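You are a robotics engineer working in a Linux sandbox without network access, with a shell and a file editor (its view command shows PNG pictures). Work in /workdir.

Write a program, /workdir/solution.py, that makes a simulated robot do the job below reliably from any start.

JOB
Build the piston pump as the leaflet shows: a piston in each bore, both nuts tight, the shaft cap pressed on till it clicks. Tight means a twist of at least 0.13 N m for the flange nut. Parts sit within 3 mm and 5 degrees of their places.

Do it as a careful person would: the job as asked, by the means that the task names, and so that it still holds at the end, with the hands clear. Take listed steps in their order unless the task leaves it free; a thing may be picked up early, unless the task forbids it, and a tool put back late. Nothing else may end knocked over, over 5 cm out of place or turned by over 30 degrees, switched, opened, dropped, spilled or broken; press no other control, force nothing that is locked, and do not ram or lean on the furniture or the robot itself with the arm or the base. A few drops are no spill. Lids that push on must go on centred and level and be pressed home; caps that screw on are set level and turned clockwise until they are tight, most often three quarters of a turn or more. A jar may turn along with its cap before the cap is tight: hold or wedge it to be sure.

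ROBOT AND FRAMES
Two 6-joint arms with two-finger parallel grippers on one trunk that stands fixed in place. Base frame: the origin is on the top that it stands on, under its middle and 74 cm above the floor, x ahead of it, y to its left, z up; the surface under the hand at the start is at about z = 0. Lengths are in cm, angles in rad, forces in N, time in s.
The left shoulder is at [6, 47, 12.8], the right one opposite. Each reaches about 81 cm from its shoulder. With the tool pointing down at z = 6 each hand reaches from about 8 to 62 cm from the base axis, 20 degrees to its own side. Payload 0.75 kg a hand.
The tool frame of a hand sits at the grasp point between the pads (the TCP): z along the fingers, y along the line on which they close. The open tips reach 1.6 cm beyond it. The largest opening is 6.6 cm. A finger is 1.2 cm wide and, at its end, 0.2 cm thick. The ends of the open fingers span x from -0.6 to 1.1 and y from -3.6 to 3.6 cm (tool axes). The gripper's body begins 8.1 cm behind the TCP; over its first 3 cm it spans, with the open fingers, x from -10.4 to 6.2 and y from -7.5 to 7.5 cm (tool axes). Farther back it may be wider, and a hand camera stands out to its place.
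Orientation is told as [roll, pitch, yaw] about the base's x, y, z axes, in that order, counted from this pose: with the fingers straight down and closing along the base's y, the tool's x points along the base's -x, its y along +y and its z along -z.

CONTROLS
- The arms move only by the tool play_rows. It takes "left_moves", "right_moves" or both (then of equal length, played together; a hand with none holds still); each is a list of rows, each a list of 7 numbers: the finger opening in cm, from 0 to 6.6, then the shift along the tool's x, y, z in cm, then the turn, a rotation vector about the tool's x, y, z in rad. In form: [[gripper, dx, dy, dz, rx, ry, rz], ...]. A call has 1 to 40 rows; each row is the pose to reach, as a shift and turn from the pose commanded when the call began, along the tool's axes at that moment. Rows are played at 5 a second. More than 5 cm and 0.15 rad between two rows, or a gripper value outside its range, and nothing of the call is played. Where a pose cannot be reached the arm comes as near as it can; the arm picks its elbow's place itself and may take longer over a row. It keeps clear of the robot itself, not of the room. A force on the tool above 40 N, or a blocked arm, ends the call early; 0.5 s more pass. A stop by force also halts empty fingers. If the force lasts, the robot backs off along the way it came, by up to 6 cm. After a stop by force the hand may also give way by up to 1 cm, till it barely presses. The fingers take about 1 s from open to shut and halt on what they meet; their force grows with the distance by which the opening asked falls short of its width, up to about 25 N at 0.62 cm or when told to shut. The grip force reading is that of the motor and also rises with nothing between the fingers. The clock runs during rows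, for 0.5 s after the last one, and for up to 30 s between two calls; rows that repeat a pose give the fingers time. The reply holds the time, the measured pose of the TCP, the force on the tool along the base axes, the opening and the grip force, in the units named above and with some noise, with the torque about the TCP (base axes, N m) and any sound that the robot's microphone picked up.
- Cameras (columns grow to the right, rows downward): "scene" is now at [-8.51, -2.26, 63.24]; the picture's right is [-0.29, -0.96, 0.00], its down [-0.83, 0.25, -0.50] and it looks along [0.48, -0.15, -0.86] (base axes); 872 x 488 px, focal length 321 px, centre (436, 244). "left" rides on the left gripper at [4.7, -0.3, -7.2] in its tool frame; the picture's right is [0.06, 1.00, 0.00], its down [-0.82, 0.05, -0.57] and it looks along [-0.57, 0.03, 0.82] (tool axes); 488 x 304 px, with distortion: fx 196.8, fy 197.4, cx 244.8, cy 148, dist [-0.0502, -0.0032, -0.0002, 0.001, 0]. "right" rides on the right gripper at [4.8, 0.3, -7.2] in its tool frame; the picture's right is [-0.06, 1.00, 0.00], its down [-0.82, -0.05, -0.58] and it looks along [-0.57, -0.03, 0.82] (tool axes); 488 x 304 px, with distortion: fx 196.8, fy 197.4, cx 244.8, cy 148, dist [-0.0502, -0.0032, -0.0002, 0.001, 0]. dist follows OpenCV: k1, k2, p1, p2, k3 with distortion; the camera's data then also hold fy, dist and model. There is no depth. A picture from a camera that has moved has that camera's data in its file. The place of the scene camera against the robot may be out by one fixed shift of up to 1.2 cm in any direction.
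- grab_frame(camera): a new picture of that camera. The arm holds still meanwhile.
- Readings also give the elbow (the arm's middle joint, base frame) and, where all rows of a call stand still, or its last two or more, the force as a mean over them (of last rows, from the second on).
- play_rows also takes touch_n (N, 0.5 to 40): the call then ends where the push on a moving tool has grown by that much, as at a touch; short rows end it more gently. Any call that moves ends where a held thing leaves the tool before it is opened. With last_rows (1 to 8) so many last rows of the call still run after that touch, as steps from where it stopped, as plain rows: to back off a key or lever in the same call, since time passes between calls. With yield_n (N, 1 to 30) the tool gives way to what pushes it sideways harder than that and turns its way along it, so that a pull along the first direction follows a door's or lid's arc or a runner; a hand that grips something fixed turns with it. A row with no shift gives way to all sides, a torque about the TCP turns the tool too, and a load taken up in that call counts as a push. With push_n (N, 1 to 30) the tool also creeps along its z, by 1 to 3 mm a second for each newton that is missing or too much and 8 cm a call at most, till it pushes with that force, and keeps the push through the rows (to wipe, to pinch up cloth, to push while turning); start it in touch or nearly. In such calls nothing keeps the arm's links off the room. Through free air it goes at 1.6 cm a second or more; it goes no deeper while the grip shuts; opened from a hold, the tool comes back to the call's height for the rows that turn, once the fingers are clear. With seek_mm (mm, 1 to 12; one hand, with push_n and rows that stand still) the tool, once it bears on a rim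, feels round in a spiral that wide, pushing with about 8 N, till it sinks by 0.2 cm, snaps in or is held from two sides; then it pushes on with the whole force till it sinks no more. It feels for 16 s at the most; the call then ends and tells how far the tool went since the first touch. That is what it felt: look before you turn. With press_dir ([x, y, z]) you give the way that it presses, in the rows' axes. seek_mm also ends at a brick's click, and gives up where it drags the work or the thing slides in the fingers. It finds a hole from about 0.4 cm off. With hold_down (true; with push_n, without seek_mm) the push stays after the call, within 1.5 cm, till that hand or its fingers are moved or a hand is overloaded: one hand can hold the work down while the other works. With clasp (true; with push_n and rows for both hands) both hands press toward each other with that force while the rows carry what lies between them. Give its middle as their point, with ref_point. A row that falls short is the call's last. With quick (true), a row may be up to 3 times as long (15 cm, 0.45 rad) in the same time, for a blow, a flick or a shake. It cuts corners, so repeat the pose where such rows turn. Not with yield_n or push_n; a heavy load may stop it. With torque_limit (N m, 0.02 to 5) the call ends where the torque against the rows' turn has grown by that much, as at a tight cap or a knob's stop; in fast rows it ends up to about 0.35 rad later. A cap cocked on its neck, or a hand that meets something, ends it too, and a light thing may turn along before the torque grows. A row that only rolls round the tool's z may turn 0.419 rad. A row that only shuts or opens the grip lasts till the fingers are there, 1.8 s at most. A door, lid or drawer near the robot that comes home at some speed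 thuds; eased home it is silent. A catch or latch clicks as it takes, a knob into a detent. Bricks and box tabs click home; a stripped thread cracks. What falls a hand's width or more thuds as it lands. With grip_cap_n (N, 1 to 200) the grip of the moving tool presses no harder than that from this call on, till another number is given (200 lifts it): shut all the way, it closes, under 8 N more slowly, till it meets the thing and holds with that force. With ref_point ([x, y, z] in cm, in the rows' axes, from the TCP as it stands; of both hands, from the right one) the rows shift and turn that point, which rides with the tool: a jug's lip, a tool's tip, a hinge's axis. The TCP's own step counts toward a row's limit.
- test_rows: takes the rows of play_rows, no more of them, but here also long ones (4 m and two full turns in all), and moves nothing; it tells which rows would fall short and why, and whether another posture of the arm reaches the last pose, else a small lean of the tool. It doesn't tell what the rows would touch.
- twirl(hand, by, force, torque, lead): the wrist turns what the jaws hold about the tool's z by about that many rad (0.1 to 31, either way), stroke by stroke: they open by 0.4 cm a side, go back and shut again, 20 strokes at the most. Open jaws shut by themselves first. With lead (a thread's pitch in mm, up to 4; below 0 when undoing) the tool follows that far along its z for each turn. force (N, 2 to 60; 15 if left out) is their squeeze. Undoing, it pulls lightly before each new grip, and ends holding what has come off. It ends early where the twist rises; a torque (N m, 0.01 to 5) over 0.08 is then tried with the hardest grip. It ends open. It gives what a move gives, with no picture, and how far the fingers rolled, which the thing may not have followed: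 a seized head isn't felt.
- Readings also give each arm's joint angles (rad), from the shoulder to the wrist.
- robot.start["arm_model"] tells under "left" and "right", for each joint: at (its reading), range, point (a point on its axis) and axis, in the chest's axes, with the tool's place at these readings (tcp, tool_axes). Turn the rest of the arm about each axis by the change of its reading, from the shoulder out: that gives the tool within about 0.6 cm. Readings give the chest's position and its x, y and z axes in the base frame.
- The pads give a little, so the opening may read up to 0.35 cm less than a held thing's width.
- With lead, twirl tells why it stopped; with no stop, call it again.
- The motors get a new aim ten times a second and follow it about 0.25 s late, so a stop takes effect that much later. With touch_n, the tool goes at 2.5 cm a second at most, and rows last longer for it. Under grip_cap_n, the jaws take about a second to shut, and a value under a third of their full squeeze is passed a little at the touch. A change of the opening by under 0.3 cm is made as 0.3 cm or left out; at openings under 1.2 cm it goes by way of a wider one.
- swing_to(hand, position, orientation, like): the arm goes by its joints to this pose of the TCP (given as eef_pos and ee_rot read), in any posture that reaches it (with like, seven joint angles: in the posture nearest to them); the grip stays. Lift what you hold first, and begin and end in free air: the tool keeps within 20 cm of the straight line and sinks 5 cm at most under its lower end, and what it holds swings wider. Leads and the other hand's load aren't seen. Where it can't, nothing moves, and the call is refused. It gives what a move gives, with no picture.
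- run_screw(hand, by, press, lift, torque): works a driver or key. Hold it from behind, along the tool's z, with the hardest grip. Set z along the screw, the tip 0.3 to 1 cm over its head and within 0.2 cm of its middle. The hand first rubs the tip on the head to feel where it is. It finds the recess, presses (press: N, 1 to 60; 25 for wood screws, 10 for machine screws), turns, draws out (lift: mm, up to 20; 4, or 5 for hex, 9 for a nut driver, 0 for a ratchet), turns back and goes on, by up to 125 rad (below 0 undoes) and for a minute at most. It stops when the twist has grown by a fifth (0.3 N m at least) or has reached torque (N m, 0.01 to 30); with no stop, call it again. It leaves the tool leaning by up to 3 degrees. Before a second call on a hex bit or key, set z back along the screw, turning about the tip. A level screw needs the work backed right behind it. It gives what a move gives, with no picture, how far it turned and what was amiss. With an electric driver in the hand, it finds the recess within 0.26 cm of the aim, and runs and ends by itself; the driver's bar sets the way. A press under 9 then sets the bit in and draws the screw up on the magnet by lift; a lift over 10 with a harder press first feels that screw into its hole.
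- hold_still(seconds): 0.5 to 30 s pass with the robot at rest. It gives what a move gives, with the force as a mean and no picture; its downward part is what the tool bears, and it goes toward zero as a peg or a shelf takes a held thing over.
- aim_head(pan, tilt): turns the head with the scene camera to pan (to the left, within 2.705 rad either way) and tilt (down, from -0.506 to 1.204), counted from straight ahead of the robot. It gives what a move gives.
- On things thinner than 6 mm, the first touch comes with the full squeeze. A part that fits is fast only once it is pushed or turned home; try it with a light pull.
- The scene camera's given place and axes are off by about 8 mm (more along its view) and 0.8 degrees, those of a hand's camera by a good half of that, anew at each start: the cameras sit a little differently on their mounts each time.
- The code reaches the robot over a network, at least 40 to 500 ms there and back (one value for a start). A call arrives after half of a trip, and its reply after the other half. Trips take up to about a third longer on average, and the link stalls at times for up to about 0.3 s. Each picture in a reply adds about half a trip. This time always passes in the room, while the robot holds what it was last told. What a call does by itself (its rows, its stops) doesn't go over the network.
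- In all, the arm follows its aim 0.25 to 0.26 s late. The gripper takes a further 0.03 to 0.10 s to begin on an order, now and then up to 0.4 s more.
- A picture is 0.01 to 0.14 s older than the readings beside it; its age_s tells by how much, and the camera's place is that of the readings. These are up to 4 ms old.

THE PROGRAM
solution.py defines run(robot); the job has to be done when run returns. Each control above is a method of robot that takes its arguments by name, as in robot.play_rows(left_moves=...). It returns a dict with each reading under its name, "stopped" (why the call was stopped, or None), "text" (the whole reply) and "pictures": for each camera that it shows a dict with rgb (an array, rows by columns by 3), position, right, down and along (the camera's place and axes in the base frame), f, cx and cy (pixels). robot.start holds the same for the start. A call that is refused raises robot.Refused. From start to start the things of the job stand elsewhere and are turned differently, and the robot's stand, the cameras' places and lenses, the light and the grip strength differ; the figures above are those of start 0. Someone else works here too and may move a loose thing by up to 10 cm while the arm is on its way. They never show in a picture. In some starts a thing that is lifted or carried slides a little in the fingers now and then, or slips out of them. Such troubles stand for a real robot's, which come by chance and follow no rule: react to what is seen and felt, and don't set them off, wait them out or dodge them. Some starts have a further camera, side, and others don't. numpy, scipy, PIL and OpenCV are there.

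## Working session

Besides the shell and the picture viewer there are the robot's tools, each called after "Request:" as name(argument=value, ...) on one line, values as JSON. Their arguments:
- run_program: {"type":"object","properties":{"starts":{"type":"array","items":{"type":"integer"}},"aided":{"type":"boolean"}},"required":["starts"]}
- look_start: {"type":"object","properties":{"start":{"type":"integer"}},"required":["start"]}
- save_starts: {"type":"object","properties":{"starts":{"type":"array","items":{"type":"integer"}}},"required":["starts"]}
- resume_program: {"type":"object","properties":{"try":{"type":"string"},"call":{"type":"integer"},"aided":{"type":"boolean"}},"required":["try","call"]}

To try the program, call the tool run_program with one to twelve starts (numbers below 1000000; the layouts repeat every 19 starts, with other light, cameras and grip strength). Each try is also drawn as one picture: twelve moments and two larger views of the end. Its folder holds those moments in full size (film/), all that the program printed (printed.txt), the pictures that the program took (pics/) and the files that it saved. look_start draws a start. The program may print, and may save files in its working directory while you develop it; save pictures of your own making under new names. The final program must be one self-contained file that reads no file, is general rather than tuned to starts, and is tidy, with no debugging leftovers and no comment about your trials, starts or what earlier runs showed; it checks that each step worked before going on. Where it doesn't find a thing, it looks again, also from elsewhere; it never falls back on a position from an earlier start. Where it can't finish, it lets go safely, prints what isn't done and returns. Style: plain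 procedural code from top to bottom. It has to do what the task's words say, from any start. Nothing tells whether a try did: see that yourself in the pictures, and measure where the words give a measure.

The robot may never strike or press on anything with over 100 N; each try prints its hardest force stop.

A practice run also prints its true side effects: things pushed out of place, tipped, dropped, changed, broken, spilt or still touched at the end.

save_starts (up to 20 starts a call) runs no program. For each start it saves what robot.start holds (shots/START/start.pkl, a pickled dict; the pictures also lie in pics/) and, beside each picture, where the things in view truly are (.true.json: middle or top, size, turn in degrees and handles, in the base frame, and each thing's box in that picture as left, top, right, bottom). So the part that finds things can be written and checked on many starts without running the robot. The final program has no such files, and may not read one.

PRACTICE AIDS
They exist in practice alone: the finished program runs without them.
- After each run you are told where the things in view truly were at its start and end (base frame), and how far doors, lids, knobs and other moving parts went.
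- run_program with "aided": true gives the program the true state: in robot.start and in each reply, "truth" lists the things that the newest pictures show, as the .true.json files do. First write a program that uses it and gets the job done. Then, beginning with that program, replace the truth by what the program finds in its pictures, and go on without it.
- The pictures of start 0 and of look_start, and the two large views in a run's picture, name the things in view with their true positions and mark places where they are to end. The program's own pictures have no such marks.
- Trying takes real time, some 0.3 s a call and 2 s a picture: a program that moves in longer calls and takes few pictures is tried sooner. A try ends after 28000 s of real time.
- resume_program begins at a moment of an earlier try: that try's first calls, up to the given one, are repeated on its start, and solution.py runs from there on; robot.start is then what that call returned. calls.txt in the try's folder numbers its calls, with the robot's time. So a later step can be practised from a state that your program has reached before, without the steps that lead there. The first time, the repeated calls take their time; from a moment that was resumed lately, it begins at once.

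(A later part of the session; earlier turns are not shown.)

```bash
cd /workdir/dev; cat src/c_vision.py src/d_find.py
```

```text
# ---------------------------------------------------------------- fitting edge models to pictures

BORDER = np.array([26, 16])
RANDOM = np.random.default_rng(0)


def has_toppled(name):
    return not BODIES[name]['parent'] and is_lying(BODIES[name]['pose'])


def shape_of(name):
    if kind_of(name) in SLIM and has_toppled(name):
        return SLIM[kind_of(name)]
    if kind_of(name) in SHAPES:
        return SHAPES[kind_of(name)]
    return fingers(ARMS[BODIES[name]['parent']]['width']) if name.endswith('fingers') else []


def solids_of(names, origin):
    """The faces of these bodies' solids, in the frame whose pose is given."""
    found = [np.zeros((0, FACES, 4))]
    for name in names:
        faces = np.array(pieces_of(shape_of(name), 'solid')).reshape(-1, FACES, 4)
        pose = inv(origin) @ pose_of(name)
        normals = faces[..., :3] @ pose[:3, :3].T
        found.append(np.dstack([normals, faces[..., 3] + normals @ pose[:3, 3]]))
    return np.concatenate(found)


def hidden(points, eye, solids, skip, grow):
    """Which points the solids hide from the eye. Each line of sight starts a little way off its point."""
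    sight = eye - points
    start = points + skip * sight / norm(sight, axis=1, keepdims=True)
    normals = solids[..., :3].reshape(-1, 3).T.astype(np.float32)
    outside = start.astype(np.float32) @ normals - (solids[..., 3].ravel() + grow).astype(np.float32)
    rate = sight.astype(np.float32) @ normals
    crossing = (-outside / np.where(np.abs(rate) < 1e-6, 1e-6, rate)).reshape(len(points), -1, FACES)
    entering = (rate <= -1e-6).reshape(crossing.shape)
    return (np.where(entering, crossing, 0).max(2, initial=0) < np.where(entering, 1, crossing).min(2, initial=1)).any(1)


def edges_of(name, eye):
    """A body's edges as points with tangents, its outlines as seen from the eye included (all in its own frame)."""
    shape, lying = shape_of(name), has_toppled(name)
    edges = pieces_of(shape, 'edge')
    for x, y, radius, bottom, top in pieces_of(shape, 'wall'):
        facing = np.arctan2(eye[1] - y, eye[0] - x)
        spread = np.arccos(radius / max(radius, np.hypot(eye[0] - x, eye[1] - y)))
        for angle in (facing + spread, facing - spread) if spread > 0.3 and (lying or top - bottom > 0.8) else ():
            foot = np.add((x, y), polar(radius, angle))
            edges += pieces_of(line((*foot, bottom), (*foot, top), 0.12 if lying else 0.4), 'edge')
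    return np.vstack(edges)


def children(name):
    return [other for other, body in BODIES.items() if body['parent'] == name]


def project(view, points):
    return points[..., :2] / np.maximum(points[..., 2:], 1.0) * view['focal'] + view['centre']


def sample(image, pixels, how=cv2.INTER_LINEAR):
    return cv2.remap(image, pixels.astype(np.float32), None, how, borderMode=cv2.BORDER_CONSTANT)


def visible_edges(view, name):
    """The edges of a body, and for a rack those of its parts, that the picture should show; and their share of all."""
    origin = pose_of(name)
    camera = inv(origin) @ pose_of(view['camera'])
    group = [name] + (children(name) if name in RACKS else [])
    edges = []
    for member in group:
        pose = inv(origin) @ pose_of(member)
        edges.append(carried(pose, edges_of(member, (inv(pose) @ camera)[:3, 3])))
    edges = np.vstack(edges)
    if not name.endswith('fingers'):
        edges = edges[~hidden(edges[:, :3], camera[:3, 3], solids_of(group, origin), 0.08, -0.01)]
    total = len(edges)
    points = moved(inv(camera), edges[:, :3])
    edges = edges[(points[:, 2] > 2) & (sample(view['valid'], project(view, points)[None])[0] > 0.99)]
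    others = solids_of([other for other in BODIES if other not in group], origin)
    if len(edges):
        edges = edges[~hidden(edges[:, :3], camera[:3, 3], others, 0.35, 0.1)]
    return edges, len(edges) / max(total, 1)


def linearised(view, edges, pose):
    """The edges' pixels and unit normals, and how the pixels move with the body's pose."""
    points = moved(pose, edges[:, :3])
    scale = view['focal'][:, None] / points[:, 2, None, None]
    by_point = scale * np.concatenate([np.tile(np.eye(2), (len(points), 1, 1)), -points[:, :2, None] / points[:, 2:, None]], 2)
    by_shift = by_point @ pose[:3, :3]
    along = (by_shift @ edges[:, 3:, None])[..., 0]
    normals = np.c_[-along[:, 1], along[:, 0]] / (norm(along, axis=1, keepdims=True) + 1e-9)
    return project(view, points), normals, np.concatenate([by_shift, np.cross(edges[:, None, :3], by_shift)], 2)


def doubled(normals):
    return np.stack([normals[..., 0] ** 2 - normals[..., 1] ** 2, 2 * normals[..., 0] * normals[..., 1]], -1)


def edge_field(view, blur):
    if blur not in view['fields']:
        view['fields'][blur] = cv2.GaussianBlur(view['fields'][0], (0, 0), blur)
    return view['fields'][blur]


def likely_poses(view, edges, pose, cov):
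    """Samples poses from the prior and narrows them down to those whose edges fall on edges of the picture."""
    edges = edges[::1 + len(edges) // 220]
    _, normals, motion = linearised(view, edges, pose)
    stiffness = np.einsum('nki,nkj->ij', motion, motion) / len(edges)
    reach = np.sqrt(np.trace(stiffness @ cov))
    if reach < 0.8:
        return [pose]
    prior, weights = inv(cov), doubled(normals)
    trials = RANDOM.standard_normal((int(np.clip(reach * 150, 300, 2000)), 6)) @ np.linalg.cholesky(cov).T * 1.3
    blurs = [blur for blur in (4, 2.5, 1.5, 0.8) if blur < max(0.9, reach / 2.5)] + [0.8]
    for blur in blurs:
        points = edges[:, :3] + trials[:, None, :3] + np.cross(trials[:, None, 3:], edges[:, :3])
        scores = (sample(edge_field(view, blur), project(view, moved(pose, points))) * weights).mean((1, 2))
        scores -= 0.0008 * np.einsum('ki,ij,kj->k', trials, prior, trials)
        best = []
        for trial in trials[np.argsort(-scores)[:200]]:
            gaps = np.array(best).reshape(-1, 6) - trial
            if len(best) < 16 and np.all(np.einsum('ki,ij,kj->k', gaps, stiffness, gaps) > (0.6 + blur / 2) ** 2):
                best.append(trial)
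        step = np.linalg.cholesky(inv(3 * prior + 4 * stiffness / blur ** 2))
        trials = np.vstack([best, np.repeat(best, 30, 0) + RANDOM.standard_normal((len(best) * 30, 6)) @ step.T])
    return [pose] + [pose @ frame(trial[:3], trial[3:]) for trial in best[:4]]


def nearest_edges(view, pixels, normals, window):
    """How far along its normal each point finds an edge of the picture, and how clear that edge is."""
    steps = np.arange(-window - 1, window + 1.01, 0.5)
    strip = sample(view['image'], pixels[:, None] + normals[:, None] * steps[:, None], cv2.INTER_CUBIC)
    slope, steps = norm(strip[:, 2:] - strip[:, :-2], axis=2), steps[2:-2]
    before, middle, after = slope[:, :-2], slope[:, 1:-1], slope[:, 2:]
    merit = (middle >= before) * (middle > after) * np.sqrt(middle) * np.exp(-0.75 * (steps / window) ** 2)
    pick = np.arange(len(pixels)), merit.argmax(1)
    bend = np.minimum(before[pick] - 2 * middle[pick] + after[pick], -1e-6)
    offsets = steps[pick[1]] + np.clip(0.25 * (before[pick] - after[pick]) / bend, -0.25, 0.25)
    agreement = (sample(view['fields'][0], (pixels + normals * offsets[:, None])[None])[0] * doubled(normals)).sum(1)
    return offsets, (merit[pick] > 0) * np.clip(1.6 * agreement - 0.1, 0, 1)


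def refined(view, edges, pose, prior_pose, cov):
    """Pulls a pose onto the picture's edges. Gives its merit, the share of edges found, the pose and its covariance."""
    prior = inv(cov)
    worth = min(1, 50 / len(edges)) / 0.3 ** 2
    for window in (3, 2.5, 2, 2, 1.5):
        pixels, normals, motion = linearised(view, edges, pose)
        offsets, clarity = nearest_edges(view, pixels, normals, window)
        slopes = np.einsum('nk,nki->ni', normals, motion)
        away, step = twist(inv(prior_pose) @ pose), np.zeros(6)
        for _ in range(3):
            weights = worth * clarity / (1 + ((offsets - slopes @ step) / (0.35 * window)) ** 2)
            known = prior + slopes.T @ (slopes * weights[:, None])
            step = np.linalg.solve(known, slopes.T @ (weights * offsets) - prior @ away)
        pose = pose @ frame(step[:3], step[3:])
    support = np.mean(clarity * np.exp(-((offsets - slopes @ step) / 0.9) ** 2))
    return support - 0.002 * (away + step) @ prior @ (away + step), support, pose, inv(known)


def best_fit(view, name, search=None):
    """Fits one body. The search for it spans the filter's doubt, or at most the given one."""
    edges, share = visible_edges(view, name)
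    if len(edges) < 12:
        return {'merit': 0.0, 'support': 0.0, 'share': 0.0}
    pose, _, cov = relative(name, view['camera'])
    span = cov if search is None else inv(inv(cov) + np.diag(np.array(search) ** -2.0))
    fits = [refined(view, edges, guess, pose, cov) for guess in likely_poses(view, edges, pose, span)]
    return dict(zip(('merit', 'support', 'pose', 'cov'), max(fits, key=lambda found: found[0])), share=share, count=len(edges))


def fit(view, name, least=0.45, search=None):
    """Fits one body and, if enough of its edges are there, takes the result into the filter."""
    found = best_fit(view, name, search)
    if found['merit'] >= least:
        take_in(name, view['camera'], found['pose'], found['cov'])
    return found['merit'] >= least


def evidence(view):
    """How far a picture bears out the whole scene: edges that are there count for it, and missing ones against it."""
    total = 0
    for name, body in BODIES.items():
        known = kind_of(name) in SHAPES and name != 'leaflet' and body['parent'] not in RACKS
        edges = visible_edges(view, name)[0] if known else []
        if len(edges):
            pixels, normals, _ = linearised(view, edges, inv(pose_of(view['camera'])) @ pose_of(name))
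            offsets, clarity = nearest_edges(view, pixels, normals, 1.5)
            total += np.sum(clarity * np.exp(-(offsets / 0.9) ** 2) - 0.3)
    return total


def evidence_with(view, name, found):
    """The evidence with a body at a fitted pose. A body gains nothing here by borrowing the edges of another."""
    body = BODIES[name]
    pose, body['pose'] = body['pose'], inv(pose_of(body['parent'])) @ pose_of(view['camera']) @ found['pose']
    total, body['pose'] = evidence(view), pose
    return total


def track(view, name, *shifts):
    """Fits a body that may have shifted in one of these ways. It has, if that explains the picture clearly better."""
    found, cov = best_fit(view, name), STATE['cov']
    kept = cov
    for shift in shifts:
        STATE['cov'] = cov.copy()
        loosen(name, shift)
        shifted = best_fit(view, name)
        if shifted['merit'] > max(found['merit'] + 0.07, 0.45):
            if evidence_with(view, name, shifted) > evidence_with(view, name, found) + 0.08 * found['count']:
                found, kept = shifted, STATE['cov']
    STATE['cov'] = kept
    if found['merit'] >= 0.4:
        take_in(name, view['camera'], found['pose'], found['cov'])
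    return found['merit'] >= 0.4


def view_of(hand, picture):
    """Undistorts a hand camera's picture and works out its edge directions."""
    axes = Rotation.from_matrix(np.transpose([picture['right'], picture['down'], picture['along']])).as_rotvec()
    ARMS[hand]['q'] = joints_for(hand, frame(picture['position'] - ARMS[hand]['camera shift'], axes) @ inv(MOUNTS[hand]))
    lens = np.array([[picture['f'], 0, picture['cx']], [0, picture.get('fy', picture['f']), picture['cy']], [0, 0, 1]])
    pinhole = lens.copy()
    pinhole[:2, 2] += BORDER
    rgb = np.asarray(picture['rgb'], np.float32)
    size = tuple((rgb.shape[1::-1] + 2 * BORDER).tolist())
    source = cv2.initUndistortRectifyMap(lens, np.array(picture.get('dist', np.zeros(5))), None, pinhole, size, cv2.CV_32FC2)[0]
    valid = cv2.erode(sample(np.ones(rgb.shape[:2], np.float32), source), np.ones((7, 7)))
    image = cv2.GaussianBlur(cv2.remap(rgb, source, None, cv2.INTER_CUBIC, borderMode=cv2.BORDER_REPLICATE), (0, 0), 0.55)
    evened = 255 * (np.maximum(cv2.GaussianBlur(image, (0, 0), 0.5) + 12, 0) / 255) ** 0.7
    across, down = cv2.Sobel(evened, -1, 1, 0) / 8, cv2.Sobel(evened, -1, 0, 1) / 8
    field = np.dstack([(across ** 2 - down ** 2).sum(2), (2 * across * down).sum(2)])
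    field *= (valid / ((across ** 2 + down ** 2).sum(2) + 6.0 ** 2))[..., None]
    return {'hand': hand, 'camera': hand + ' camera', 'q': ARMS[hand]['q'], 'image': image, 'valid': valid,
            'fields': {0: field}, 'focal': np.diag(pinhole)[:2], 'centre': pinhole[:2, 2]}


def look(hand):
    return view_of(hand, STATE['robot'].grab_frame(camera=hand)['pictures'][hand])


# ---------------------------------------------------------------- finding things

ON_TABLE = (5, 5, 0.02, 0.001, 0.001, 0.3)
IN_RACK = (0.05, 0.05, 0.02, 0.005, 0.005, 0.05)
GUIDED = (0.06, 0.06, 0.25, 0.012, 0.012, 0.2)
PERCHED = (0.08, 0.08, 0.15, 0.07, 0.07, 0.2)
NUDGED = np.array([0.5, 0.5, 0.02, 0.003, 0.003, 0.08])
PAINTED = {'base': ('blue', 22, 12), 'plate rack': ('green', 25, 8), 'piston rack': ('green', 17, 8.4), 'shaft rack': ('green', 16, 9)}
HUES = {'green': (80, 185), 'blue': (195, 240)}
LANDMARKS = (*PAINTED, 'barrel', 'housing')


def camera_of(view):
    return true_tool(view['hand'], view['q']) @ BODIES[view['camera']]['pose']


def on_plane(view, pixels, height):
    camera = pose_of(view['camera'])
    rays = np.c_[(pixels - view['centre']) / view['focal'], np.ones(len(pixels))] @ camera[:3, :3].T
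    return camera[:3, 3] + rays * (height - camera[2, 3]) / np.minimum(rays[:, 2:], -0.01)


def in_work_area(points):
    return np.min([norm(points[..., :2] - arm['shoulder'][:2], axis=-1) for arm in ARMS.values()], 0) < 76


def patches(view, colour):
    """Patches of a paint as rectangles on the table: middle, direction, length and width."""
    hue, saturation, value = cv2.split(cv2.cvtColor(np.maximum(view['image'], 0), cv2.COLOR_RGB2HSV))
    mask = (hue > HUES[colour][0]) & (hue < HUES[colour][1]) & (saturation > 0.2) & (value > 35) & (view['valid'] > 0)
    mask = cv2.morphologyEx(mask.astype(np.uint8), cv2.MORPH_CLOSE, np.ones((3, 3)))
    found = []
    for contour in cv2.findContours(mask, cv2.RETR_EXTERNAL, cv2.CHAIN_APPROX_NONE)[0]:
        points = on_plane(view, contour[:, 0], 1.2)
        if cv2.contourArea(contour) > 150 and in_work_area(points).all():
            middle, sides, angle = cv2.minAreaRect(points[:, :2].astype(np.float32))
            if 4 < min(sides) < 18 and 8 < max(sides) < 31:
                found.append((np.array(middle), np.radians(angle + 90 * (sides[1] > sides[0])), max(sides), min(sides)))
    return found


def drop_body(name):
    for child in children(name):
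        drop_body(child)
    STATE['spare'].append(BODIES.pop(name)['slot'])


def lose(name):
    """Forgets a thing that is not where it was, but not where to begin looking for it."""
    STATE['leads'] = [lead for lead in STATE['leads'] if lead[1] != name]
    if name in BODIES:
        STATE['last_seen'].update(dict.fromkeys([name, *children(name)], pose_of(name)[:3, 3]))
        drop_body(name)


def enter(name, pose):
    """Enters a thing that stands on the table, a rack together with its parts."""
    place_body(name, None, pose, ON_TABLE)
    for part, position in RACKS.get(name, {}).items():
        if part in STATE['stock']:
            place_body(part, name, frame(position), IN_RACK)


def choose(view, guesses):
    """Tries (name, pose) guesses on a picture and keeps the best, if it is good and clearly the best at its place.
    Guesses that are nearly good enough become leads for a closer look."""
    results = []
    for name, pose in guesses:
        enter(name, pose)
        found = best_fit(view, name, (0.6, 0.6, 0.6, 0.03, 0.03, 0.05))
        drop_body(name)
        if found['merit'] > 0.38 and found['share'] > 0.6:
            results.append((found['merit'], name, pose, found))
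    results.sort(key=lambda result: -result[0])
    for merit, name, pose, found in results[:1]:
        rivals = [other[0] for other in results if name in RACKS and norm(twist(inv(found['pose']) @ other[3]['pose'])) > 1.5]
        if merit > max([0.42, *rivals]) + 0.08:
            enter(name, pose)
            take_in(name, view['camera'], found['pose'], found['cov'])
    STATE['leads'] += [(merit, name, pose[:3, 3]) for merit, name, pose, _ in results if name not in BODIES]


def seen_at(view, points, spots):
    """A body's points in the camera's frame, for each (x, y, z, yaw) spot in the room at which it may stand."""
    flat = np.exp(1j * spots[:, 3:]) * (points[:, 0] + 1j * points[:, 1])
    return moved(inv(camera_of(view)), np.dstack([flat.real, flat.imag, points[:, 2] + 0 * flat.real]) + spots[:, None, :3])


def agreement(view, edges, spots, blur):
    """How well the picture bears out these edges at each spot."""
    scores = [[]]
    for first in range(0, len(spots), 4000):
        points, ahead = (seen_at(view, edges[:, :3] + step * edges[:, 3:], spots[first:first + 4000]) for step in (0, 0.1))
        pixels = project(view, points)
        along = project(view, ahead) - pixels
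        weights = -doubled(along / (norm(along, axis=2, keepdims=True) + 1e-9))
        scores.append(((sample(edge_field(view, blur), pixels) * weights).sum(2) * (points[..., 2] > 2)).mean(1))
    return np.concatenate(scores)


def circles_of(edges):
    """The edges that stay the same as a part turns about its axis."""
    return edges[(np.abs((edges[:, :2] * edges[:, 3:5]).sum(1)) < 1e-6) & (edges[:, 5] == 0)]


def round_guesses(view, name, height=0.0):
    """Where on the table a round part may stand, judged by the circles on top of it."""
    rows, columns = np.mgrid[8:view['image'].shape[0] - 8:1.5, 8:view['image'].shape[1] - 8:1.5]
    edges = np.vstack(pieces_of(shape_of_kind(name), 'edge'))
    top = edges[:, 2].max()
    circles = circles_of(edges[edges[:, 2] > 0.75 * top])
    points = on_plane(view, np.c_[columns.ravel(), rows.ravel()], height + top)
    points = points[in_work_area(points) & (norm(points - pose_of(view['camera'])[:3, 3], axis=1) < 70)]
    spots = np.c_[points[:, :2], np.full(len(points), height), np.zeros(len(points))]
    circles = circles[::1 + len(circles) // 60]
    scores = agreement(view, circles, spots, 0.8)
    guesses = []
    while len(guesses) < 6 and scores.max(initial=0) > 0.2:
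        spot = spots[scores.argmax()]
        scores[norm(spots - spot, axis=1) < 1.5] = 0
        turned = spot + np.outer(np.arange(0, TURN / part_of(name).symmetry, 0.06), (0, 0, 0, 1))
        guesses.append(upright(*turned[agreement(view, edges[edges[:, 2] > 0], turned, 0.8).argmax()]))
    return guesses


def shape_of_kind(name):
    return SHAPES[kind_of(name)]


def places_of(names):
    return [pose_of(name)[:3, 3] for name in names if name in BODIES]


def is_near(point, places, distance):
    return any(norm(place[:2] - point[:2]) < distance for place in places)


def is_taken(point, name):
    """Whether something other than this thing stands at a place on the table."""
    return clearance(np.array([[*point[:2], 0.5]]), obstacles([name, 'leaflet'])[1:]) < 1


def survey(view):
    """Fits the things that are known and looks for the others."""
    loose = [name for name in LANDMARKS if name in BODIES and BODIES[name]['parent'] is None]
    shares = {name: visible_edges(view, name)[1] for name in loose}
    for name in sorted(loose, key=lambda known: (known not in PAINTED, -shares[known])):
        plain = shares[name] > 0.75 and norm(relative(name, view['camera'])[0][:3, 3]) < 55
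        if shares[name] > 0.4 and not fit(view, name, 0.42) and plain and name != 'base' and not track(view, name, NUDGED):
            lose(name)
    for colour in HUES:
        for middle, direction, length, width in patches(view, colour):
            names = [name for name, paint in PAINTED.items() if paint[0] == colour]
            missing = [name for name in names if name not in BODIES and not is_near(middle, places_of(names), 8)]
            # From above, the retainer on its rack looks like the barrel.
            if missing and 'barrel' in STATE['stock'] and is_near(middle, places_of(['barrel']), 5):
                drop_body('barrel')
            choose(view, [(name, upright(*middle, 0, direction + flip) @ upright(shift))
                          for name in missing for flip in (0, np.pi) for shift in (-2, 0, 2)
                          if -1.5 < length - PAINTED[name][1] < 3 and -1.2 < width - PAINTED[name][2] < 4])
            STATE['leads'] += [(0.3, name, np.array([*middle, 0])) for name in missing]
    for name in ('barrel', 'housing'):
        if name in loose and name in BODIES and name in STATE['stock'] and is_taken(pose_of(name)[:3, 3], name):
            drop_body(name)
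        if name not in BODIES and name in STATE['stock']:
            choose(view, [(name, pose) for pose in round_guesses(view, name) if not is_taken(pose[:3, 3], name)])


def print_map(view):
    """Positive where the picture shows printed paper, negative on bare floor and on colours."""
    _, saturation, value = cv2.split(cv2.cvtColor(np.maximum(view['image'], 0), cv2.COLOR_RGB2HSV))
    busy = cv2.blur((norm(view['fields'][0], axis=2) > 0.55).astype(np.float32), (13, 13))
    grey = np.clip((0.32 - cv2.GaussianBlur(saturation, (0, 0), 1.5)) / 0.06, 0, 1)
    rating = grey * np.clip(busy * 5 - 0.2, -0.2, 1) - (1 - grey)
    return cv2.GaussianBlur((rating * (value > 50) * view['valid']).astype(np.float32), (0, 0), 3)


def find_leaflet(views):
    """Finds the leaflet's stand, so that the arms can keep clear of it. It stands behind the pump's base."""
    base = pose_of('base')
    spots = np.mgrid[-45:46:2.5, 10:61:2.5, 0:1, -0.8:0.81:0.1].reshape(4, -1).T
    spots = np.c_[moved(base, spots[:, :3]), spots[:, 3] + yaw_of(base)]
    face = np.array([(x, 15.3 * up, 26.4 * up) for x in np.linspace(-19, 19, 6) for up in (0.08, 0.36, 0.64, 0.92)])
    edges = np.vstack(pieces_of(SHAPES['leaflet'], 'edge'))
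    maps = [print_map(view) for view in views]
    for blur, keep, scatter in ((0, 100, 2.0), (4, 60, 1.2), (2.5, 20, 0.6), (1.5, 10, 0.3), (0.8, 1, 0)):
        scores = 0
        for view, printed in zip(views, maps):
            points = seen_at(view, face, spots)
            scores += (sample(printed, project(view, points)) * (points[..., 2] > 2)).mean(1)
            scores += 1.5 * agreement(view, edges, spots, blur) if blur else 0
        spots = np.repeat(spots[np.argsort(-scores)[:keep]], 2000 // keep, 0)
        spots += RANDOM.standard_normal(spots.shape) * (1, 1, 0, 0.04) * scatter
    if scores.max() > 0.4:
        place_body('leaflet', 'base', inv(base) @ upright(*spots[0]), np.full(6, 1e-4))
    return scores.max() > 0.4


def face_base(views):
    """The base's outline is the same either way round. Its yellow ports tell its front."""
    ports = np.array([(x, y, 2.4) for x in (-2.1, 2.1) for y in (-4.9, -4.5, -4.1)])
    front = 0
    for view in views:
        for side in (1, -1):
            points = moved(inv(camera_of(view)) @ pose_of('base'), ports * (1, side, 1))
            red, green, blue = sample(view['image'], project(view, points)[None])[0].T
            front += side * np.sum(np.maximum(2 * green - red - blue - 25, 0) * (red > green) * (points[:, 2] > 2))
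    if front < 0:
        slot, signs = BODIES['base']['slot'], np.array([-1, -1, 1, -1, -1, 1])
        BODIES['base']['pose'] = BODIES['base']['pose'] @ upright(yaw=np.pi)
        STATE['cov'][slot, :] *= signs[:, None]
        STATE['cov'][:, slot] *= signs
```

```bash
cd /workdir/dev; cat src/e_plan.py
```

```text
# ---------------------------------------------------------------- planning grips and ways

TIP = np.array([0.37, 0, 1.63])
TILTS = (0, 0.15, 0.3, 0.45, 0.6)
FAR_TILTS = (*TILTS, 0.75, 0.9)
RIGHTING_TILTS = (-0.7, 0.85, -0.85, 1.0)
SPINS = np.arange(ROUND) * TURN / ROUND
SAFE_HEIGHT = 12.5


def grid(xs, ys, zs):
    return np.stack(np.meshgrid(xs, ys, zs), -1).reshape(-1, 3)


def hull_points(opening):
    """Points all over the gripper, in the tool's frame."""
    points = [grid(np.linspace(-3, 3, 5), np.linspace(-7.5, 7.5, 13), (-8.1, -11)),
              grid((-10.8, -8, -5.5), (-2.5, 0, 2.5), (-10.2, -12.5, -15)), grid((6.6, 4), (-1.5, 1.5), (-7.2, -10)),
              grid((-3, 3), (-3, 3), (-14, -17, -20, -23))]
    for back in (0, 0.5, 1, 1.7, 2.5, 3.3, 4.2, 5.2, 6.2, 7.4, 8.6):
        across = np.linspace(max(-0.122 - 0.366 * back, -2.5), 0.875 + 0.197 * back, 3 + int(back / 2))
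        for side in (1, -1):
            points.append(grid(across, side * (opening / 2 + np.array([0.1 * back, 0.21 + 0.44 * back])), (TIP[2] - back,)))
    return np.vstack(points)


def held_points(hand):
    name = ARMS[hand]['held']
    return moved(BODIES[name]['pose'], edges_of(name, np.array([99, 0, 0]))[::3, :3])


def obstacles(without=()):
    """The solids of all things that stand in the room, with the table and the robot's own column and feet."""
    names = [name for name in BODIES if name not in without and BODIES[name]['parent'] not in HANDS]
    fixed = solid([(0, 0, 1, 0)]) + rod(5.5, 0, 3) + rod(3.5, 0, 70, -1)
    for arm in ARMS.values():
        fixed += rod(10.5, 0, 5, *arm['shoulder'][:2]) + rod(7.5, 0, 17, *arm['shoulder'][:2])
    return np.concatenate([pieces_of(fixed, 'solid'), solids_of(names, np.eye(4))])


def clearance(points, solids):
    middle = points.mean(0)
    near = (solids[..., :3] @ middle - solids[..., 3]).max(1) < norm(points - middle, axis=1).max() + 4
    solids = solids[near].astype(np.float32)
    gaps = points.astype(np.float32) @ solids[..., :3].reshape(-1, 3).T - solids[..., 3].ravel()
    return gaps.reshape(len(points), -1, FACES).max(2).min(initial=4)


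def arm_clearance(hand, q):
    """How far the forearm stays from the leaflet, the only thing that is tall enough to be in its way."""
    if 'leaflet' not in BODIES:
        return 4
    points = links(hand, q)[1]
    return clearance(np.linspace(points[2], points[3], 8), solids_of(['leaflet'], np.eye(4)) + (0, 0, 0, 3))


def is_lying(pose):
    return lean_of(pose) > 1


def grip_on(name, source, spin, tilt):
    """The tool's pose in the frame of the part that it grips. The fingertips stay off the table."""
    pinch, depth = part_of(name).pinch, part_of(name).depth
    if is_lying(source):
        depth = 0.4
    elif source[2, 3] < 1 or not BODIES[name]['parent']:
        depth = min(depth, pinch - 0.08)
    if kind_of(name) == 'nut':
        spin += TURN / 12
    return tool_pose((0, 0, pinch), spin, tilt) @ frame((0, 0, depth) - TIP)


def awkwardness(hand, tool, rise, points, solids):
    """The cost of working at a pose and straight above it: infinite if it is out of reach or something is in the way."""
    postures = [motor_angles(hand, raised(tool, height)) for height in (0, rise)]
    if not all(in_range(q, 0.06) for q in postures) or abs(tool[2, 1]) > 0.1:
        return np.inf
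    gap = min(clearance(moved(raised(tool, height), points), solids) for height in (0, rise / 2, rise))
    cramped = clearance(moved(tool, points[points[:, 2] < -2]), solids)
    if gap < -0.05 or min(arm_clearance(hand, q) for q in postures) < 0.5:
        return np.inf
    return (4 * max(0, 0.5 - gap) + 2 * max(0, 1.5 - cramped) + 3 * max(0, 1.0 - postures[1][2])
            + 0.15 * postures[0][5] ** 2 + 0.3 * abs(postures[0][3]))


def strain(name, hand, tool):
    """By how many cm a heavy part is too far out for the shoulder to raise it with ease."""
    return max(0, range_from(hand, moved(tool, np.array([0, 0, -11]))) - 52) * (name in ('barrel', 'housing'))


def easiest(choices, rise, opening, without):
    """Of several lists of tool poses, the one that is easiest for one of the hands, with that hand."""
    solids, points = obstacles(without), hull_points(opening)
    costs = [(max(awkwardness(hand, tool, rise, points, solids) for tool in tools) + 4 * lean_of(tools[0] @ POINTING_DOWN)
              + 0.5 * (hand != STATE['busy']), hand, tools) for hand in HANDS for tools in choices]
    cost, hand, tools = min(costs, key=lambda choice: choice[0])
    if cost == np.inf:
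        raise Stuck(f'the {without[0]} is out of reach')
    return hand, tools


def plan_move(name, source, seat):
    """The best way to take a part from a pose to a seat: the cost, the hand, the grip and the part's turn on the seat."""
    part, goal, rise = part_of(name), raised(seat_pose(seat), seat.release), headroom(name, seat) - seat.release + 2.6
    solids, points = obstacles([name]), hull_points(part.opening)
    lift = max(4, part.height - part.pinch + 3.3)
    turns = np.subtract.outer(np.arange(ROUND), np.arange(ROUND)) % (ROUND // part.symmetry)
    # A nut is best held by its flats, and the housing so that its ears do not hide the base from the camera.
    likings = {'nut': np.where(np.arange(ROUND) % 7, 2.5, 0), 'housing': 0.8 * np.abs(np.cos(SPINS))}
    liking = likings.get(None if is_lying(source) else kind_of(name), 0 * SPINS)
    best = np.inf, None, None, None
    for tilt in RIGHTING_TILTS if is_lying(source) else TILTS if seat.carrier else FAR_TILTS:
        for hand in HANDS if best[0] > 2 * abs(tilt) else ():
            grips = [grip_on(name, source, spin, tilt) for spin in SPINS]
            taking = liking + [awkwardness(hand, source @ grip, lift, points, solids) + 0.4 * strain(name, hand, source @ grip)
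                               for grip in grips]
            if min(taking) < best[0]:
                putting = [awkwardness(hand, goal @ grip, rise, points, solids) + 0.3 * strain(name, hand, goal @ grip) ** 2
                           if strain(name, hand, goal @ grip) < 3.5 else np.inf for grip in grips]
                costs = np.where((turns == 0) | (kind_of(name) == 'nut'), np.add.outer(taking, putting), np.inf) + 2 * abs(tilt)
                take, put = np.unravel_index(costs.argmin(), costs.shape)
                if costs[take, put] < best[0]:
                    best = costs[take, put], hand, grips[take], upright(yaw=SPINS[put] - SPINS[take])
    return best


def within_reach(hand, tool):
    """Joint angles for a pose; where it is too far or too high, with the fingers tilted away from the shoulder."""
    across = np.array([*polar(1, bearing_from(hand, tool[:3, 3]) - TURN / 4), 0])
    for tilt in np.arange(0, 1.2, 0.05):
        q = motor_angles(hand, frame(tool[:3, 3], across * tilt) @ frame(-tool[:3, 3]) @ tool)
        if in_range(q, 0.08):
            break
    return np.clip(q, LOWEST + 0.08, HIGHEST - 0.08)


def through(postures):
    legs = [np.linspace(a, b, 2 + int(np.abs(b - a).max() / 0.04))[1:] for a, b in zip(postures, postures[1:])]
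    return np.vstack([postures[0], *legs])


def way_to(hand, tool):
    """The lowest way to a pose that is clear of everything. A long way also passes over all that may have been moved."""
    arm = ARMS[hand]
    points, solids = hull_points(max(arm['opening'], arm['width'])), obstacles()
    if arm['held']:
        points = np.vstack([points, held_points(hand)])
    ends = pose_of(hand), tool
    lowest = 0 if norm((ends[0] - tool)[:2, 3]) < 5 else SAFE_HEIGHT + moved(tool, np.zeros(3))[2] - moved(tool, points)[:, 2].min()
    ways = []
    for height in [lowest] + [height for height in (12, 16, 20, 25, 31, 38, 45) if height > lowest]:
        for pull in (0, 0.35):
            vias = []
            for end in ends:
                inward = (arm['shoulder'] - end[:3, 3]) * (1, 1, 0) * pull * (range_from(hand, end[:3, 3]) > 34)
                high = raised(end, max(0, height - end[2, 3]))
                vias.append([within_reach(hand, high), within_reach(hand, frame(inward) @ high)])
            path = through([arm['q'], *vias[0], *vias[1][::-1], within_reach(hand, tool)])
            tools = [true_tool(hand, q) for q in path]
            away = [min(norm(pose[:3, 3] - end[:3, 3]) for end in ends) for pose in tools]
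            spare = min(min(clearance(moved(pose, points), solids), arm_clearance(hand, q)) - min(2.0, 0.3 * distance)
                        for pose, q, distance in zip(tools, path, away))
            if spare > 0:
                return path
            ways.append((spare, path))
    return max(ways, key=lambda way: way[0])[1]


def travel(hand, tool):
    """Goes from one pose in free air to another, after the other arm has made room."""
    arm, other = ARMS[hand], HANDS[hand == 'left']
    if STATE['busy'] == other:
        park(other)
    STATE['busy'] = hand
    for _ in range(3):
        if not arm['in step']:
            get_in_step(hand)
        path = way_to(hand, tool)
        follow(hand, timed(hand, path, 3.0))
        short = norm((true_tool(hand, path[-1]) - pose_of(hand))[:3, 3])
        if short < 1.8:
            return
        arm['in step'] = False
        slide(hand, raised(pose_of(hand), 2))
    if short > 5:
        raise Stuck(f'the {hand} arm is blocked')


def heave(hand):
    """Raises a part that is too heavy for the shoulder so far out: the elbow lifts it and the wrist draws it in first."""
    arm = ARMS[hand]
    for _ in range(24):
        q = arm['command'].copy()
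        q[[1, 2, 4]] = arm['q'][1] - 0.09, max(0.35, 1.75 - 1.6 * arm['q'][1]), min(q[4] + 0.22, 2.08)
        send(hand, np.linspace(arm['command'], q, 5)[1:])
        if arm['q'][1] < 0.55:
            break
    arm['in step'] = False


def park(hand):
    travel(hand, tool_pose(ARMS[hand]['shoulder'] * (1, 1, 0) + (26, 0, 36), 0))
    STATE['busy'] = None


# ---------------------------------------------------------------- fine moves
# Small moves stick and jerk. A dive from above, with shoulder, elbow and wrist all sliding, misses its aim by much the
# same amount each time, so the miss is learned and trimmed away. After a dive the arm creeps on downward, smoothly.

def miss(hand, goal, point):
    """How far a point that rides with the tool is from where the goal would have it."""
    return moved(goal, point) - moved(pose_of(hand), point)


def lift_angles(hand, q, point):
    """The change of the joints that lifts a point of the tool straight up by 1 cm."""
    tool, points, axes = links(hand, q)
    motion = np.cross(axes, moved(tool, point) - points)
    change = np.array([0, -0.6, -1, 0, 0, 0])
    change[[0, 4]] = np.linalg.solve(motion[[0, 4], :2].T, -(change @ motion)[:2])
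    return change / (change @ motion)[2]


def use_trim(hand, *place):
    """Goes on with the trim that was learned at this place."""
    arm = ARMS[hand]
    arm['trim'] = arm['trims'].setdefault(place, {'angles': np.zeros(6), 'dives': 0})
    arm['trim']['dives'] = min(arm['trim']['dives'], 2)


def dive(hand, goal, point, height=2.2, learn=True):
    """Comes down onto a pose from this height above it."""
    arm, end = ARMS[hand], motor_angles(hand, goal)
    trim, lift = arm['trim'], lift_angles(hand, end, point)
    way = np.where(np.abs(lift) > 0.001, np.sign(lift), 0).astype(int)
    up, down = leads(hand, end)[[1 + way, 1 - way], np.arange(6)] + trim['angles']
    top = end + height * lift
    rising = timed(hand, straight(hand, pose_of(hand), true_tool(hand, top)), 1.3)
    falling = np.linspace(top, end, 2 + int(max(1, height / 0.8)))
    reply = send(hand, [*(rising + up), top + up, *(falling + down)])
    if learn and not reply['stopped']:
        trim['dives'] += 1
        trim['angles'] = np.clip(trim['angles'] + (end - arm['q']) / min(trim['dives'], 3), -0.03, 0.03)


def line_up(hand, goal, point, tolerance, height=2.2):
    """Dives onto a pose again and again until a point of the tool is where it should be."""
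    for attempt in range(7):
        dive(hand, goal, point, height)
        if norm(miss(hand, goal, point) * (1, 1, 0.5)) < tolerance * (1 + attempt / 5):
            return True
    return False


def lower(hand, goal, speed=0.6):
    """Goes on straight down to a pose."""
    return follow(hand, timed(hand, straight(hand, pose_of(hand), goal), speed), ARMS[hand]['trim']['angles'])


def push_down(hand, goal, point, overshoot):
    """Goes down to a pose in steps and makes up for the arm's lag. The soft arm pushes with some 9 N for each cm that
    it is asked to go beyond what stops it, so the overshoot limits the force. Gives the height that is left."""
    aside, lag, stalls, height, clicks = np.zeros(3), 0, 0, -miss(hand, goal, point)[2], STATE['clicks']
    for _ in range(30):
        wanted = max(0, height - 0.8)
        depth = min(overshoot, height - wanted + lag)
        reply = lower(hand, frame(aside) @ raised(goal, height - depth), 0.4)
        off = miss(hand, goal, point)
        gained, height = height + off[2], -off[2]
        stalls = stalls + 1 if gained < 0.05 else 0
        if height < 0.03 or stalls and depth == overshoot or stalls > 2 and height < 0.3:
            break
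        if reply['stopped'] or STATE['clicks'] > clicks:
            break
        aside = np.clip(aside + 0.6 * off * (gained > 0.1), -0.3, 0.3) * (1, 1, 0)
        lag = np.clip(lag + 0.6 * (height - wanted) + 0.2 * (wanted == 0), 0, overshoot)
    return height


def sway(hand, width):
    """Swings the arm this far to either side, so that a ring which bears lightly on a rim can find its way in."""
    arm = ARMS[hand]
    swing = (width / range_from(hand, pose_of(hand)[:3, 3]) + LEAD[1, 0]) * np.eye(6)[0]
    send(hand, [arm['command'] + share * swing for share in np.interp(np.arange(1, 23), (0, 5, 15, 22), (0, 1, -1, 0.4))])


def wait(seconds):
    return note(STATE['robot'].hold_still(seconds=seconds))
```

```bash
cd /workdir/dev; cat src/f_search.py
```

```text
# ---------------------------------------------------------------- looking round

# Places to look from: distance from the shoulder, and angle toward the middle.
LOOKOUTS = ((24, 15), (24, 55), (24, 90), (40, 62), (42, 38), (42, 14))
MORE_LOOKOUTS = ((38, 85), (30, 115), (30, -20), (52, 55), (54, 25))
HIGH = 36
FLAT = (0.3, 0.3, 0.05, 0.015, 0.015, 0.1)
LEANING = (0.4, 0.4, 0.8, 0.15, 0.15, 0.1)
LEANS = {'valve plate': (0, 0.35, 0.7), 'retainer': (0, 0.35, 0.7), 'thrust plate': (0, 0.35, 0.7),
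         'piston': (1.51, 1.2), 'shaft': (TURN / 4, 1.3)}


def lookout(hand, distance, degrees):
    shoulder = ARMS[hand]['shoulder']
    heading = -np.sign(shoulder[1]) * np.radians(degrees)
    position = (*shoulder[:2] + polar(min(distance, 42), heading), HIGH)
    return tool_pose(position, heading, np.clip((distance - 30) / 45, 0, 0.55))


def look_at(point, height, turn=0.0):
    """Takes a picture of a place from about this high over it, with the hand that has the better view."""
    solids, points, choices = obstacles(), hull_points(OPEN), []
    for hand in HANDS:
        heading = bearing_from(hand, point) + turn
        for back, tilt, more in grid(np.arange(-3, 37, 3), TILTS, (0, 8)):
            tool = tool_pose(point + (*polar(-back, heading), height + more), heading, tilt)
            _, down, ahead = moved(inv(tool @ MOUNTS[hand]), point)
            cost = 0.1 * np.hypot(down, ahead) + 4 * abs(np.arctan2(down, ahead) + 0.2) + tilt + 0.4 * (hand != STATE['busy'])
            if not choices or cost < min(choices, key=lambda choice: choice[0])[0]:
                choices.append((cost + awkwardness(hand, tool, 0, points, solids), hand, tool))
    _, hand, tool = min(choices, key=lambda choice: choice[0])
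    ARMS[hand]['opening'] = OPEN
    travel(hand, tool)
    return look(hand)


def views_of_leads(names, tried):
    """Closer pictures of the places where something like these things was seen, while the things are missing."""
    while True:
        leads = [(merit, name, *point) for merit, name, point in STATE['leads']
                 if name in names and name not in BODIES and not is_near(point, tried, 5) and not is_taken(point, name)]
        if not leads or len(tried) > 11:
            return
        _, name, *point = max(leads)
        tried.append(np.array(point))
        yield look_at(tried[-1], 24 if name in PAINTED else 16)


def views_round(point, names):
    """Pictures of a place and its surroundings, and then of all the table."""
    tried = []
    for offset in ((0, 0), (9, 0), (-9, 0), (0, 12), (0, -12)) if point is not None else ():
        yield look_at(point * (1, 1, 0) + (*offset, 0), 24)
        yield from views_of_leads(names, tried)
    for hand in sorted(HANDS, key=lambda hand: hand != STATE['busy']):
        for place in MORE_LOOKOUTS + LOOKOUTS:
            yield from views_of_leads(names, tried)
            travel(hand, lookout(hand, *place))
            yield look(hand)


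def unexplained(view, height):
    """The view without the edges of known things, and without all that stands higher than this or hides it."""
    size, eye = view['valid'].shape, pose_of(view['camera'])[:3, 3]
    points = on_plane(view, np.mgrid[1.5:size[0]:4, 1.5:size[1]:4][::-1].reshape(2, -1).T, height)
    solids = np.concatenate([obstacles()[1:], solids_of([view['hand'] + ' fingers'], np.eye(4))])
    free = in_work_area(points) & (norm((points - eye)[:, :2], axis=1) < 1.3 * eye[2])
    free &= ~np.concatenate([hidden(some, eye, solids, 0, 0.1) for some in np.array_split(points, 8)])
    mask = cv2.resize(free.reshape(-1, int(np.ceil((size[1] - 1.5) / 4))).astype(np.uint8), size[::-1])
    for name in filter(shape_of, BODIES):
        edges, pose = visible_edges(view, name)[0], relative(name, view['camera'])[0]
        dashes = np.stack([project(view, moved(pose, edges[:, :3] + reach * edges[:, 3:])) for reach in (-0.45, 0.45)], 1)
        cv2.polylines(mask, dashes.round().astype(np.int32), False, 0, 3)
    return {**view, 'fields': {0: view['fields'][0] * mask[..., None]}}


def corners_of(name):
    return np.vstack(pieces_of(shape_of_kind(name), 'edge'))[:, :3]


def leaning(name, lean):
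    """A part's pose when it leans this much with its middle over the origin, and the edges that it then shows from above."""
    pose = frame(rotation=(0, lean, 0)) @ upright(z=-part_of(name).height / 2)
    place_body(name, None, pose, np.zeros(6))
    eye = moved(inv(pose), np.array([0, 0, 50]))
    edges, own = edges_of(name, eye), solids_of([name], pose)
    drop_body(name)
    pose = raised(pose, -moved(pose, corners_of(name))[:, 2].min())
    edges = edges[~hidden(edges[:, :3], eye, own, 0.08, -0.01)]
    edges = carried(pose, edges if lean > 1 else circles_of(edges))
    edges = edges[np.abs(edges[:, 5]) < 0.8]
    gaps, spread = norm(edges[:, None, :2] - edges[:, :2], axis=2), [0]
    while len(spread) < 45 and gaps[spread].min(0).max() > 0.2:
        spread.append(gaps[spread].min(0).argmax())
    return pose, edges[spread]


def piston_colours(view, pose, spots):
    """From 0 to 1: how clearly the picture shows a white streak that ends in a brass head at each spot."""
    marks = moved(pose, np.vstack([grid((0,), (0, -1, 1), (0.4, 1.2, 2.0, 2.8)), (0, 0, 3.8), (0, 0, 4.4)]))
    image = cv2.GaussianBlur(view['image'], (0, 0), 1.0)
    colours = np.concatenate([sample(image, project(view, seen_at(view, marks, some))) for some in np.array_split(spots, 1 + len(spots) // 9000)])
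    white = colours[:, :12].min(2).reshape(-1, 3, 4)
    streak = np.clip((white[:, 0] - white[:, 1:].max(1)) / 45, -1, 1).mean(1)
    brass = (colours[:, 12:, 0] - colours[:, 12:, 2]) / (colours[:, 12:, 0] + colours[:, 12:, 2] + 20)
    return np.clip(streak, 0, 1) * np.clip(brass.mean(1) / 0.42, 0, 1) ** 2


def facing(view, lean, spots):
    """From 0 to 1: how well a leaning part would face the camera at each spot. Seen edge on, any line would do for it."""
    foot, top = seen_at(view, np.array([(0, 0, 0), about_y(lean * (lean < 1))[:, 2]]), spots).transpose(1, 0, 2)
    return np.clip(((foot - top) * foot).sum(1) / norm(foot, axis=1) * 5 - 2.8, 0, 1)


def fallen_guesses(view, name, near=None):
    """Poses in which a part may have come to rest, the likeliest first."""
    found = []
    for heights in ((0, 1.2), (3, 4)):
        bare = unexplained(view, heights[-1] + 0.7)
        busy = cv2.blur((norm(bare['fields'][0], axis=2) > 0.7).astype(np.float32), (19, 19))[::2, ::2] > 0.12
        for lean in LEANS.get(kind_of(name), (0, 0.4, TURN / 4)):
            pose, edges = leaning(name, lean)
            yaws = np.arange(0, TURN, TURN / (28 if lean > 1 else 10)) if lean else [0]
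            for height in heights:
                points = on_plane(view, 2 * np.argwhere(busy)[:, ::-1], height + edges[:, 2].mean()) - (0, 0, edges[:, 2].mean())
                points = points if near is None else points[norm((points - near)[:, :2], axis=1) < 3.5]
                if not len(points):
                    continue
                spots = np.c_[np.repeat(points, len(yaws), 0), np.tile(yaws, len(points))]
                likeness = piston_colours(view, pose, spots) if kind_of(name) == 'piston' else facing(view, lean, spots)
                spots, likeness = spots[likeness > 0.2], likeness[likeness > 0.2]
                scores = agreement(bare, edges, spots, 1.0) * np.sqrt(likeness)
                for _ in range(4):
                    if scores.max(initial=0) > 0.12:
                        spot = spots[scores.argmax()]
                        found.append((scores.max() - 0.02 * height - 0.05 * abs(np.sin(2 * lean)), upright(*spot) @ pose))
                        scores[norm(spots[:, :2] - spot[:2], axis=1) < 1.5] = 0
    return sorted(found, key=lambda guess: -guess[0])


def middle_of(name, pose):
    return moved(pose, np.array([0, 0, part_of(name).height / 2]))


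def about_middle(name, doubt):
    pose = pose_of(name)
    return about(inv(pose) @ frame(middle_of(name, pose)), doubt)


def enter_fallen(name, pose, doubt):
    place_body(name, None, pose, np.full(6, 1e-3))
    loosen(name, about_middle(name, doubt))
    loosen(name, (0, 0, 0, 0, 0, 0.1 * (part_of(name).symmetry < ROUND)))


def could_rest(name, pose):
    """Whether a fitted pose is near the seat that it was tried on, or else on something and not inside it."""
    if BODIES[name]['parent']:
        return abs((pose - pose_of(name))[2, 3]) < 0.7
    return -0.35 < clearance(moved(pose, corners_of(name)), obstacles([name])) < 0.7


def choose_place(view, name, places, least):
    """Enters a part that is missing at the likeliest of some places, if the picture shows it at any of them.
    Each place is a function that enters the part, with its arguments and a weight."""
    best, bar, before = None, 7, evidence(view)
    for weight, place, *arguments in places:
        place(name, *arguments)
        found = best_fit(view, name)
        if found['merit'] > least and found['share'] > 0.25:
            score = weight * (evidence_with(view, name, found) - before)
            if score > bar and could_rest(name, pose_of(view['camera']) @ found['pose']):
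                best, bar = (place, arguments, found), score + 2
        drop_body(name)
    if best:
        place, arguments, found = best
        place(name, *arguments)
        take_in(name, view['camera'], found['pose'], found['cov'])
    return best is not None


def roughness(view, name, height):
    """How grooved the shaft looks from this height up. Its foot is splined."""
    points = moved(relative(name, view['camera'])[0], grid((-0.3, 0, 0.3), (-0.3, 0, 0.3), height + np.linspace(0, 1.8, 9)))
    return np.abs(sample(cv2.Laplacian(view['image'].mean(2), -1), project(view, points)[None])).mean()


def find_fallen(view, name, point):
    """Enters a part that lies near a point in a close picture: flat on what is under it, or else leaning anyhow."""
    edges = np.vstack(pieces_of(shape_of_kind(name), 'edge'))
    edges, guesses, flat, askew = edges[edges[:, 2] > 0], fallen_guesses(view, name, point), [], []
    for score, pose in guesses[:10]:
        spun = [pose @ upright(yaw=spin) for spin in np.arange(0, TURN / part_of(name).symmetry, 0.08)]
        pose = max(spun, key=lambda turned: agreement(view, carried(turned, edges), np.zeros((1, 4)), 1.0)[0])
        if score > 0.6 * guesses[0][0]:
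            askew.append((0.7 if kind_of(name) in SLIM else 0.9, enter_fallen, pose, LEANING))
            if abs(np.sin(2 * lean_of(pose))) < 0.2 and abs(clearance(moved(pose, corners_of(name)), obstacles())) < 0.3:
                flat.append((1, enter_fallen, pose, FLAT))
    found = choose_place(view, name, flat + askew, 0.42)
    if found and name == 'shaft' and roughness(view, name, 8.6) > roughness(view, name, 0.4):
        enter_fallen(name, pose_of(name) @ frame((0, 0, 10.8), (np.pi, 0, 0)), FLAT)
    return found


def hunt(view, name, tried):
    """Looks for a part that has fallen. It counts as found when two close pictures from different sides agree."""
    for score, pose in fallen_guesses(view, name)[:20]:
        point = middle_of(name, pose)
        if score > 0.25 and not is_near(point, tried, 3):
            tried.append(point)
            for turn in (0, 0.9, -0.9):
                view = look_at(point, 8, turn)
                survey(view)
                if name in BODIES and track(view, name, about_middle(name, FLAT if kind_of(name) in SLIM else LEANING)):
                    return True
                lose(name)
                if not find_fallen(view, name, point):
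                    break
    lose(name)
    return False


def find_on_seat(view, name, seat):
    """Looks for a part on the way into its seat, at any height. Near the top it may lean."""
    if name in BODIES:
        lose(name)
    refit_round(view, seat)
    top = seat.gate - 0.3
    places = [(1, place_body, seat.carrier, raised(seat.pose, height), GUIDED if seat.release and height < top or not height else PERCHED)
              for height in np.linspace(0, top, 1 + int(np.ceil(top)))]
    return choose_place(view, name, places, 0.42)


def rack_of(name):
    return next((rack for rack, parts in RACKS.items() if name in parts), None)


def vacancies(name):
    """The places on a part's rack that are made for its kind and are not known to be taken."""
    rack = rack_of(name)
    taken = [BODIES[other]['pose'][:3, 3] for other in children(rack)]
    return [frame(position) for other, position in RACKS[rack].items()
            if kind_of(other) == kind_of(name) and not is_near(np.array(position), taken, 1)]


def find(name, seat=None):
    """Finds a thing that is missing: one that was not seen yet, was moved, or has fallen."""
    rack, last, tried = rack_of(name), STATE['last_seen'].get(name), []
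    if seat and last is not None and is_near(last, [seat_pose(seat)[:3, 3]], 5):
        top = seat_pose(seat)[:3, 3] + (0, 0, part_of(name).height)
        if any(find_on_seat(look_at(top, seat.gate + 4, turn), name, seat) for turn in (0, 0.8)):
            return
    for view in views_round(last, (name, rack)):
        survey(view)
        if name in BODIES:
            return
        if rack in BODIES and choose_place(view, name, [(1, place_body, rack, pose, IN_RACK) for pose in vacancies(name)], 0.55):
            return
        if (rack in BODIES or name not in (*STATE['stock'], *PAINTED)) and hunt(view, name, tried):
            STATE['stock'].discard(name)
            return
    raise Stuck(f'the {name} was not found')


def look_round():
    """Finds the base, the racks, the loose parts and the leaflet."""
    views = []
    for hand in HANDS:
        fit(view_of(hand, STATE['robot'].start['pictures'][hand]), hand + ' fingers')
        start = pose_of(hand)
        rising = [within_reach(hand, raised(start, height)) for height in np.linspace(0, max(1, HIGH - start[2, 3]), 6)[1:]]
        follow(hand, timed(hand, through([ARMS[hand]['q'], *rising, motor_angles(hand, lookout(hand, 26, 0))]), 3.0))
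        get_in_step(hand)
    for hand in HANDS:
        for place in LOOKOUTS:
            follow(hand, timed(hand, through([ARMS[hand]['q'], motor_angles(hand, lookout(hand, *place))]), 3.0))
            views.append(look(hand))
            survey(views[-1])
        follow(hand, timed(hand, through([ARMS[hand]['q'], motor_angles(hand, lookout(hand, 26, 0))]), 3.0))
    if 'base' not in BODIES:
        find('base')
        views.append(look_at(pose_of('base')[:3, 3], 30))
    face_base(views)
    find_leaflet(views)
    for name in LANDMARKS:
        if name not in BODIES:
            find(name)
```

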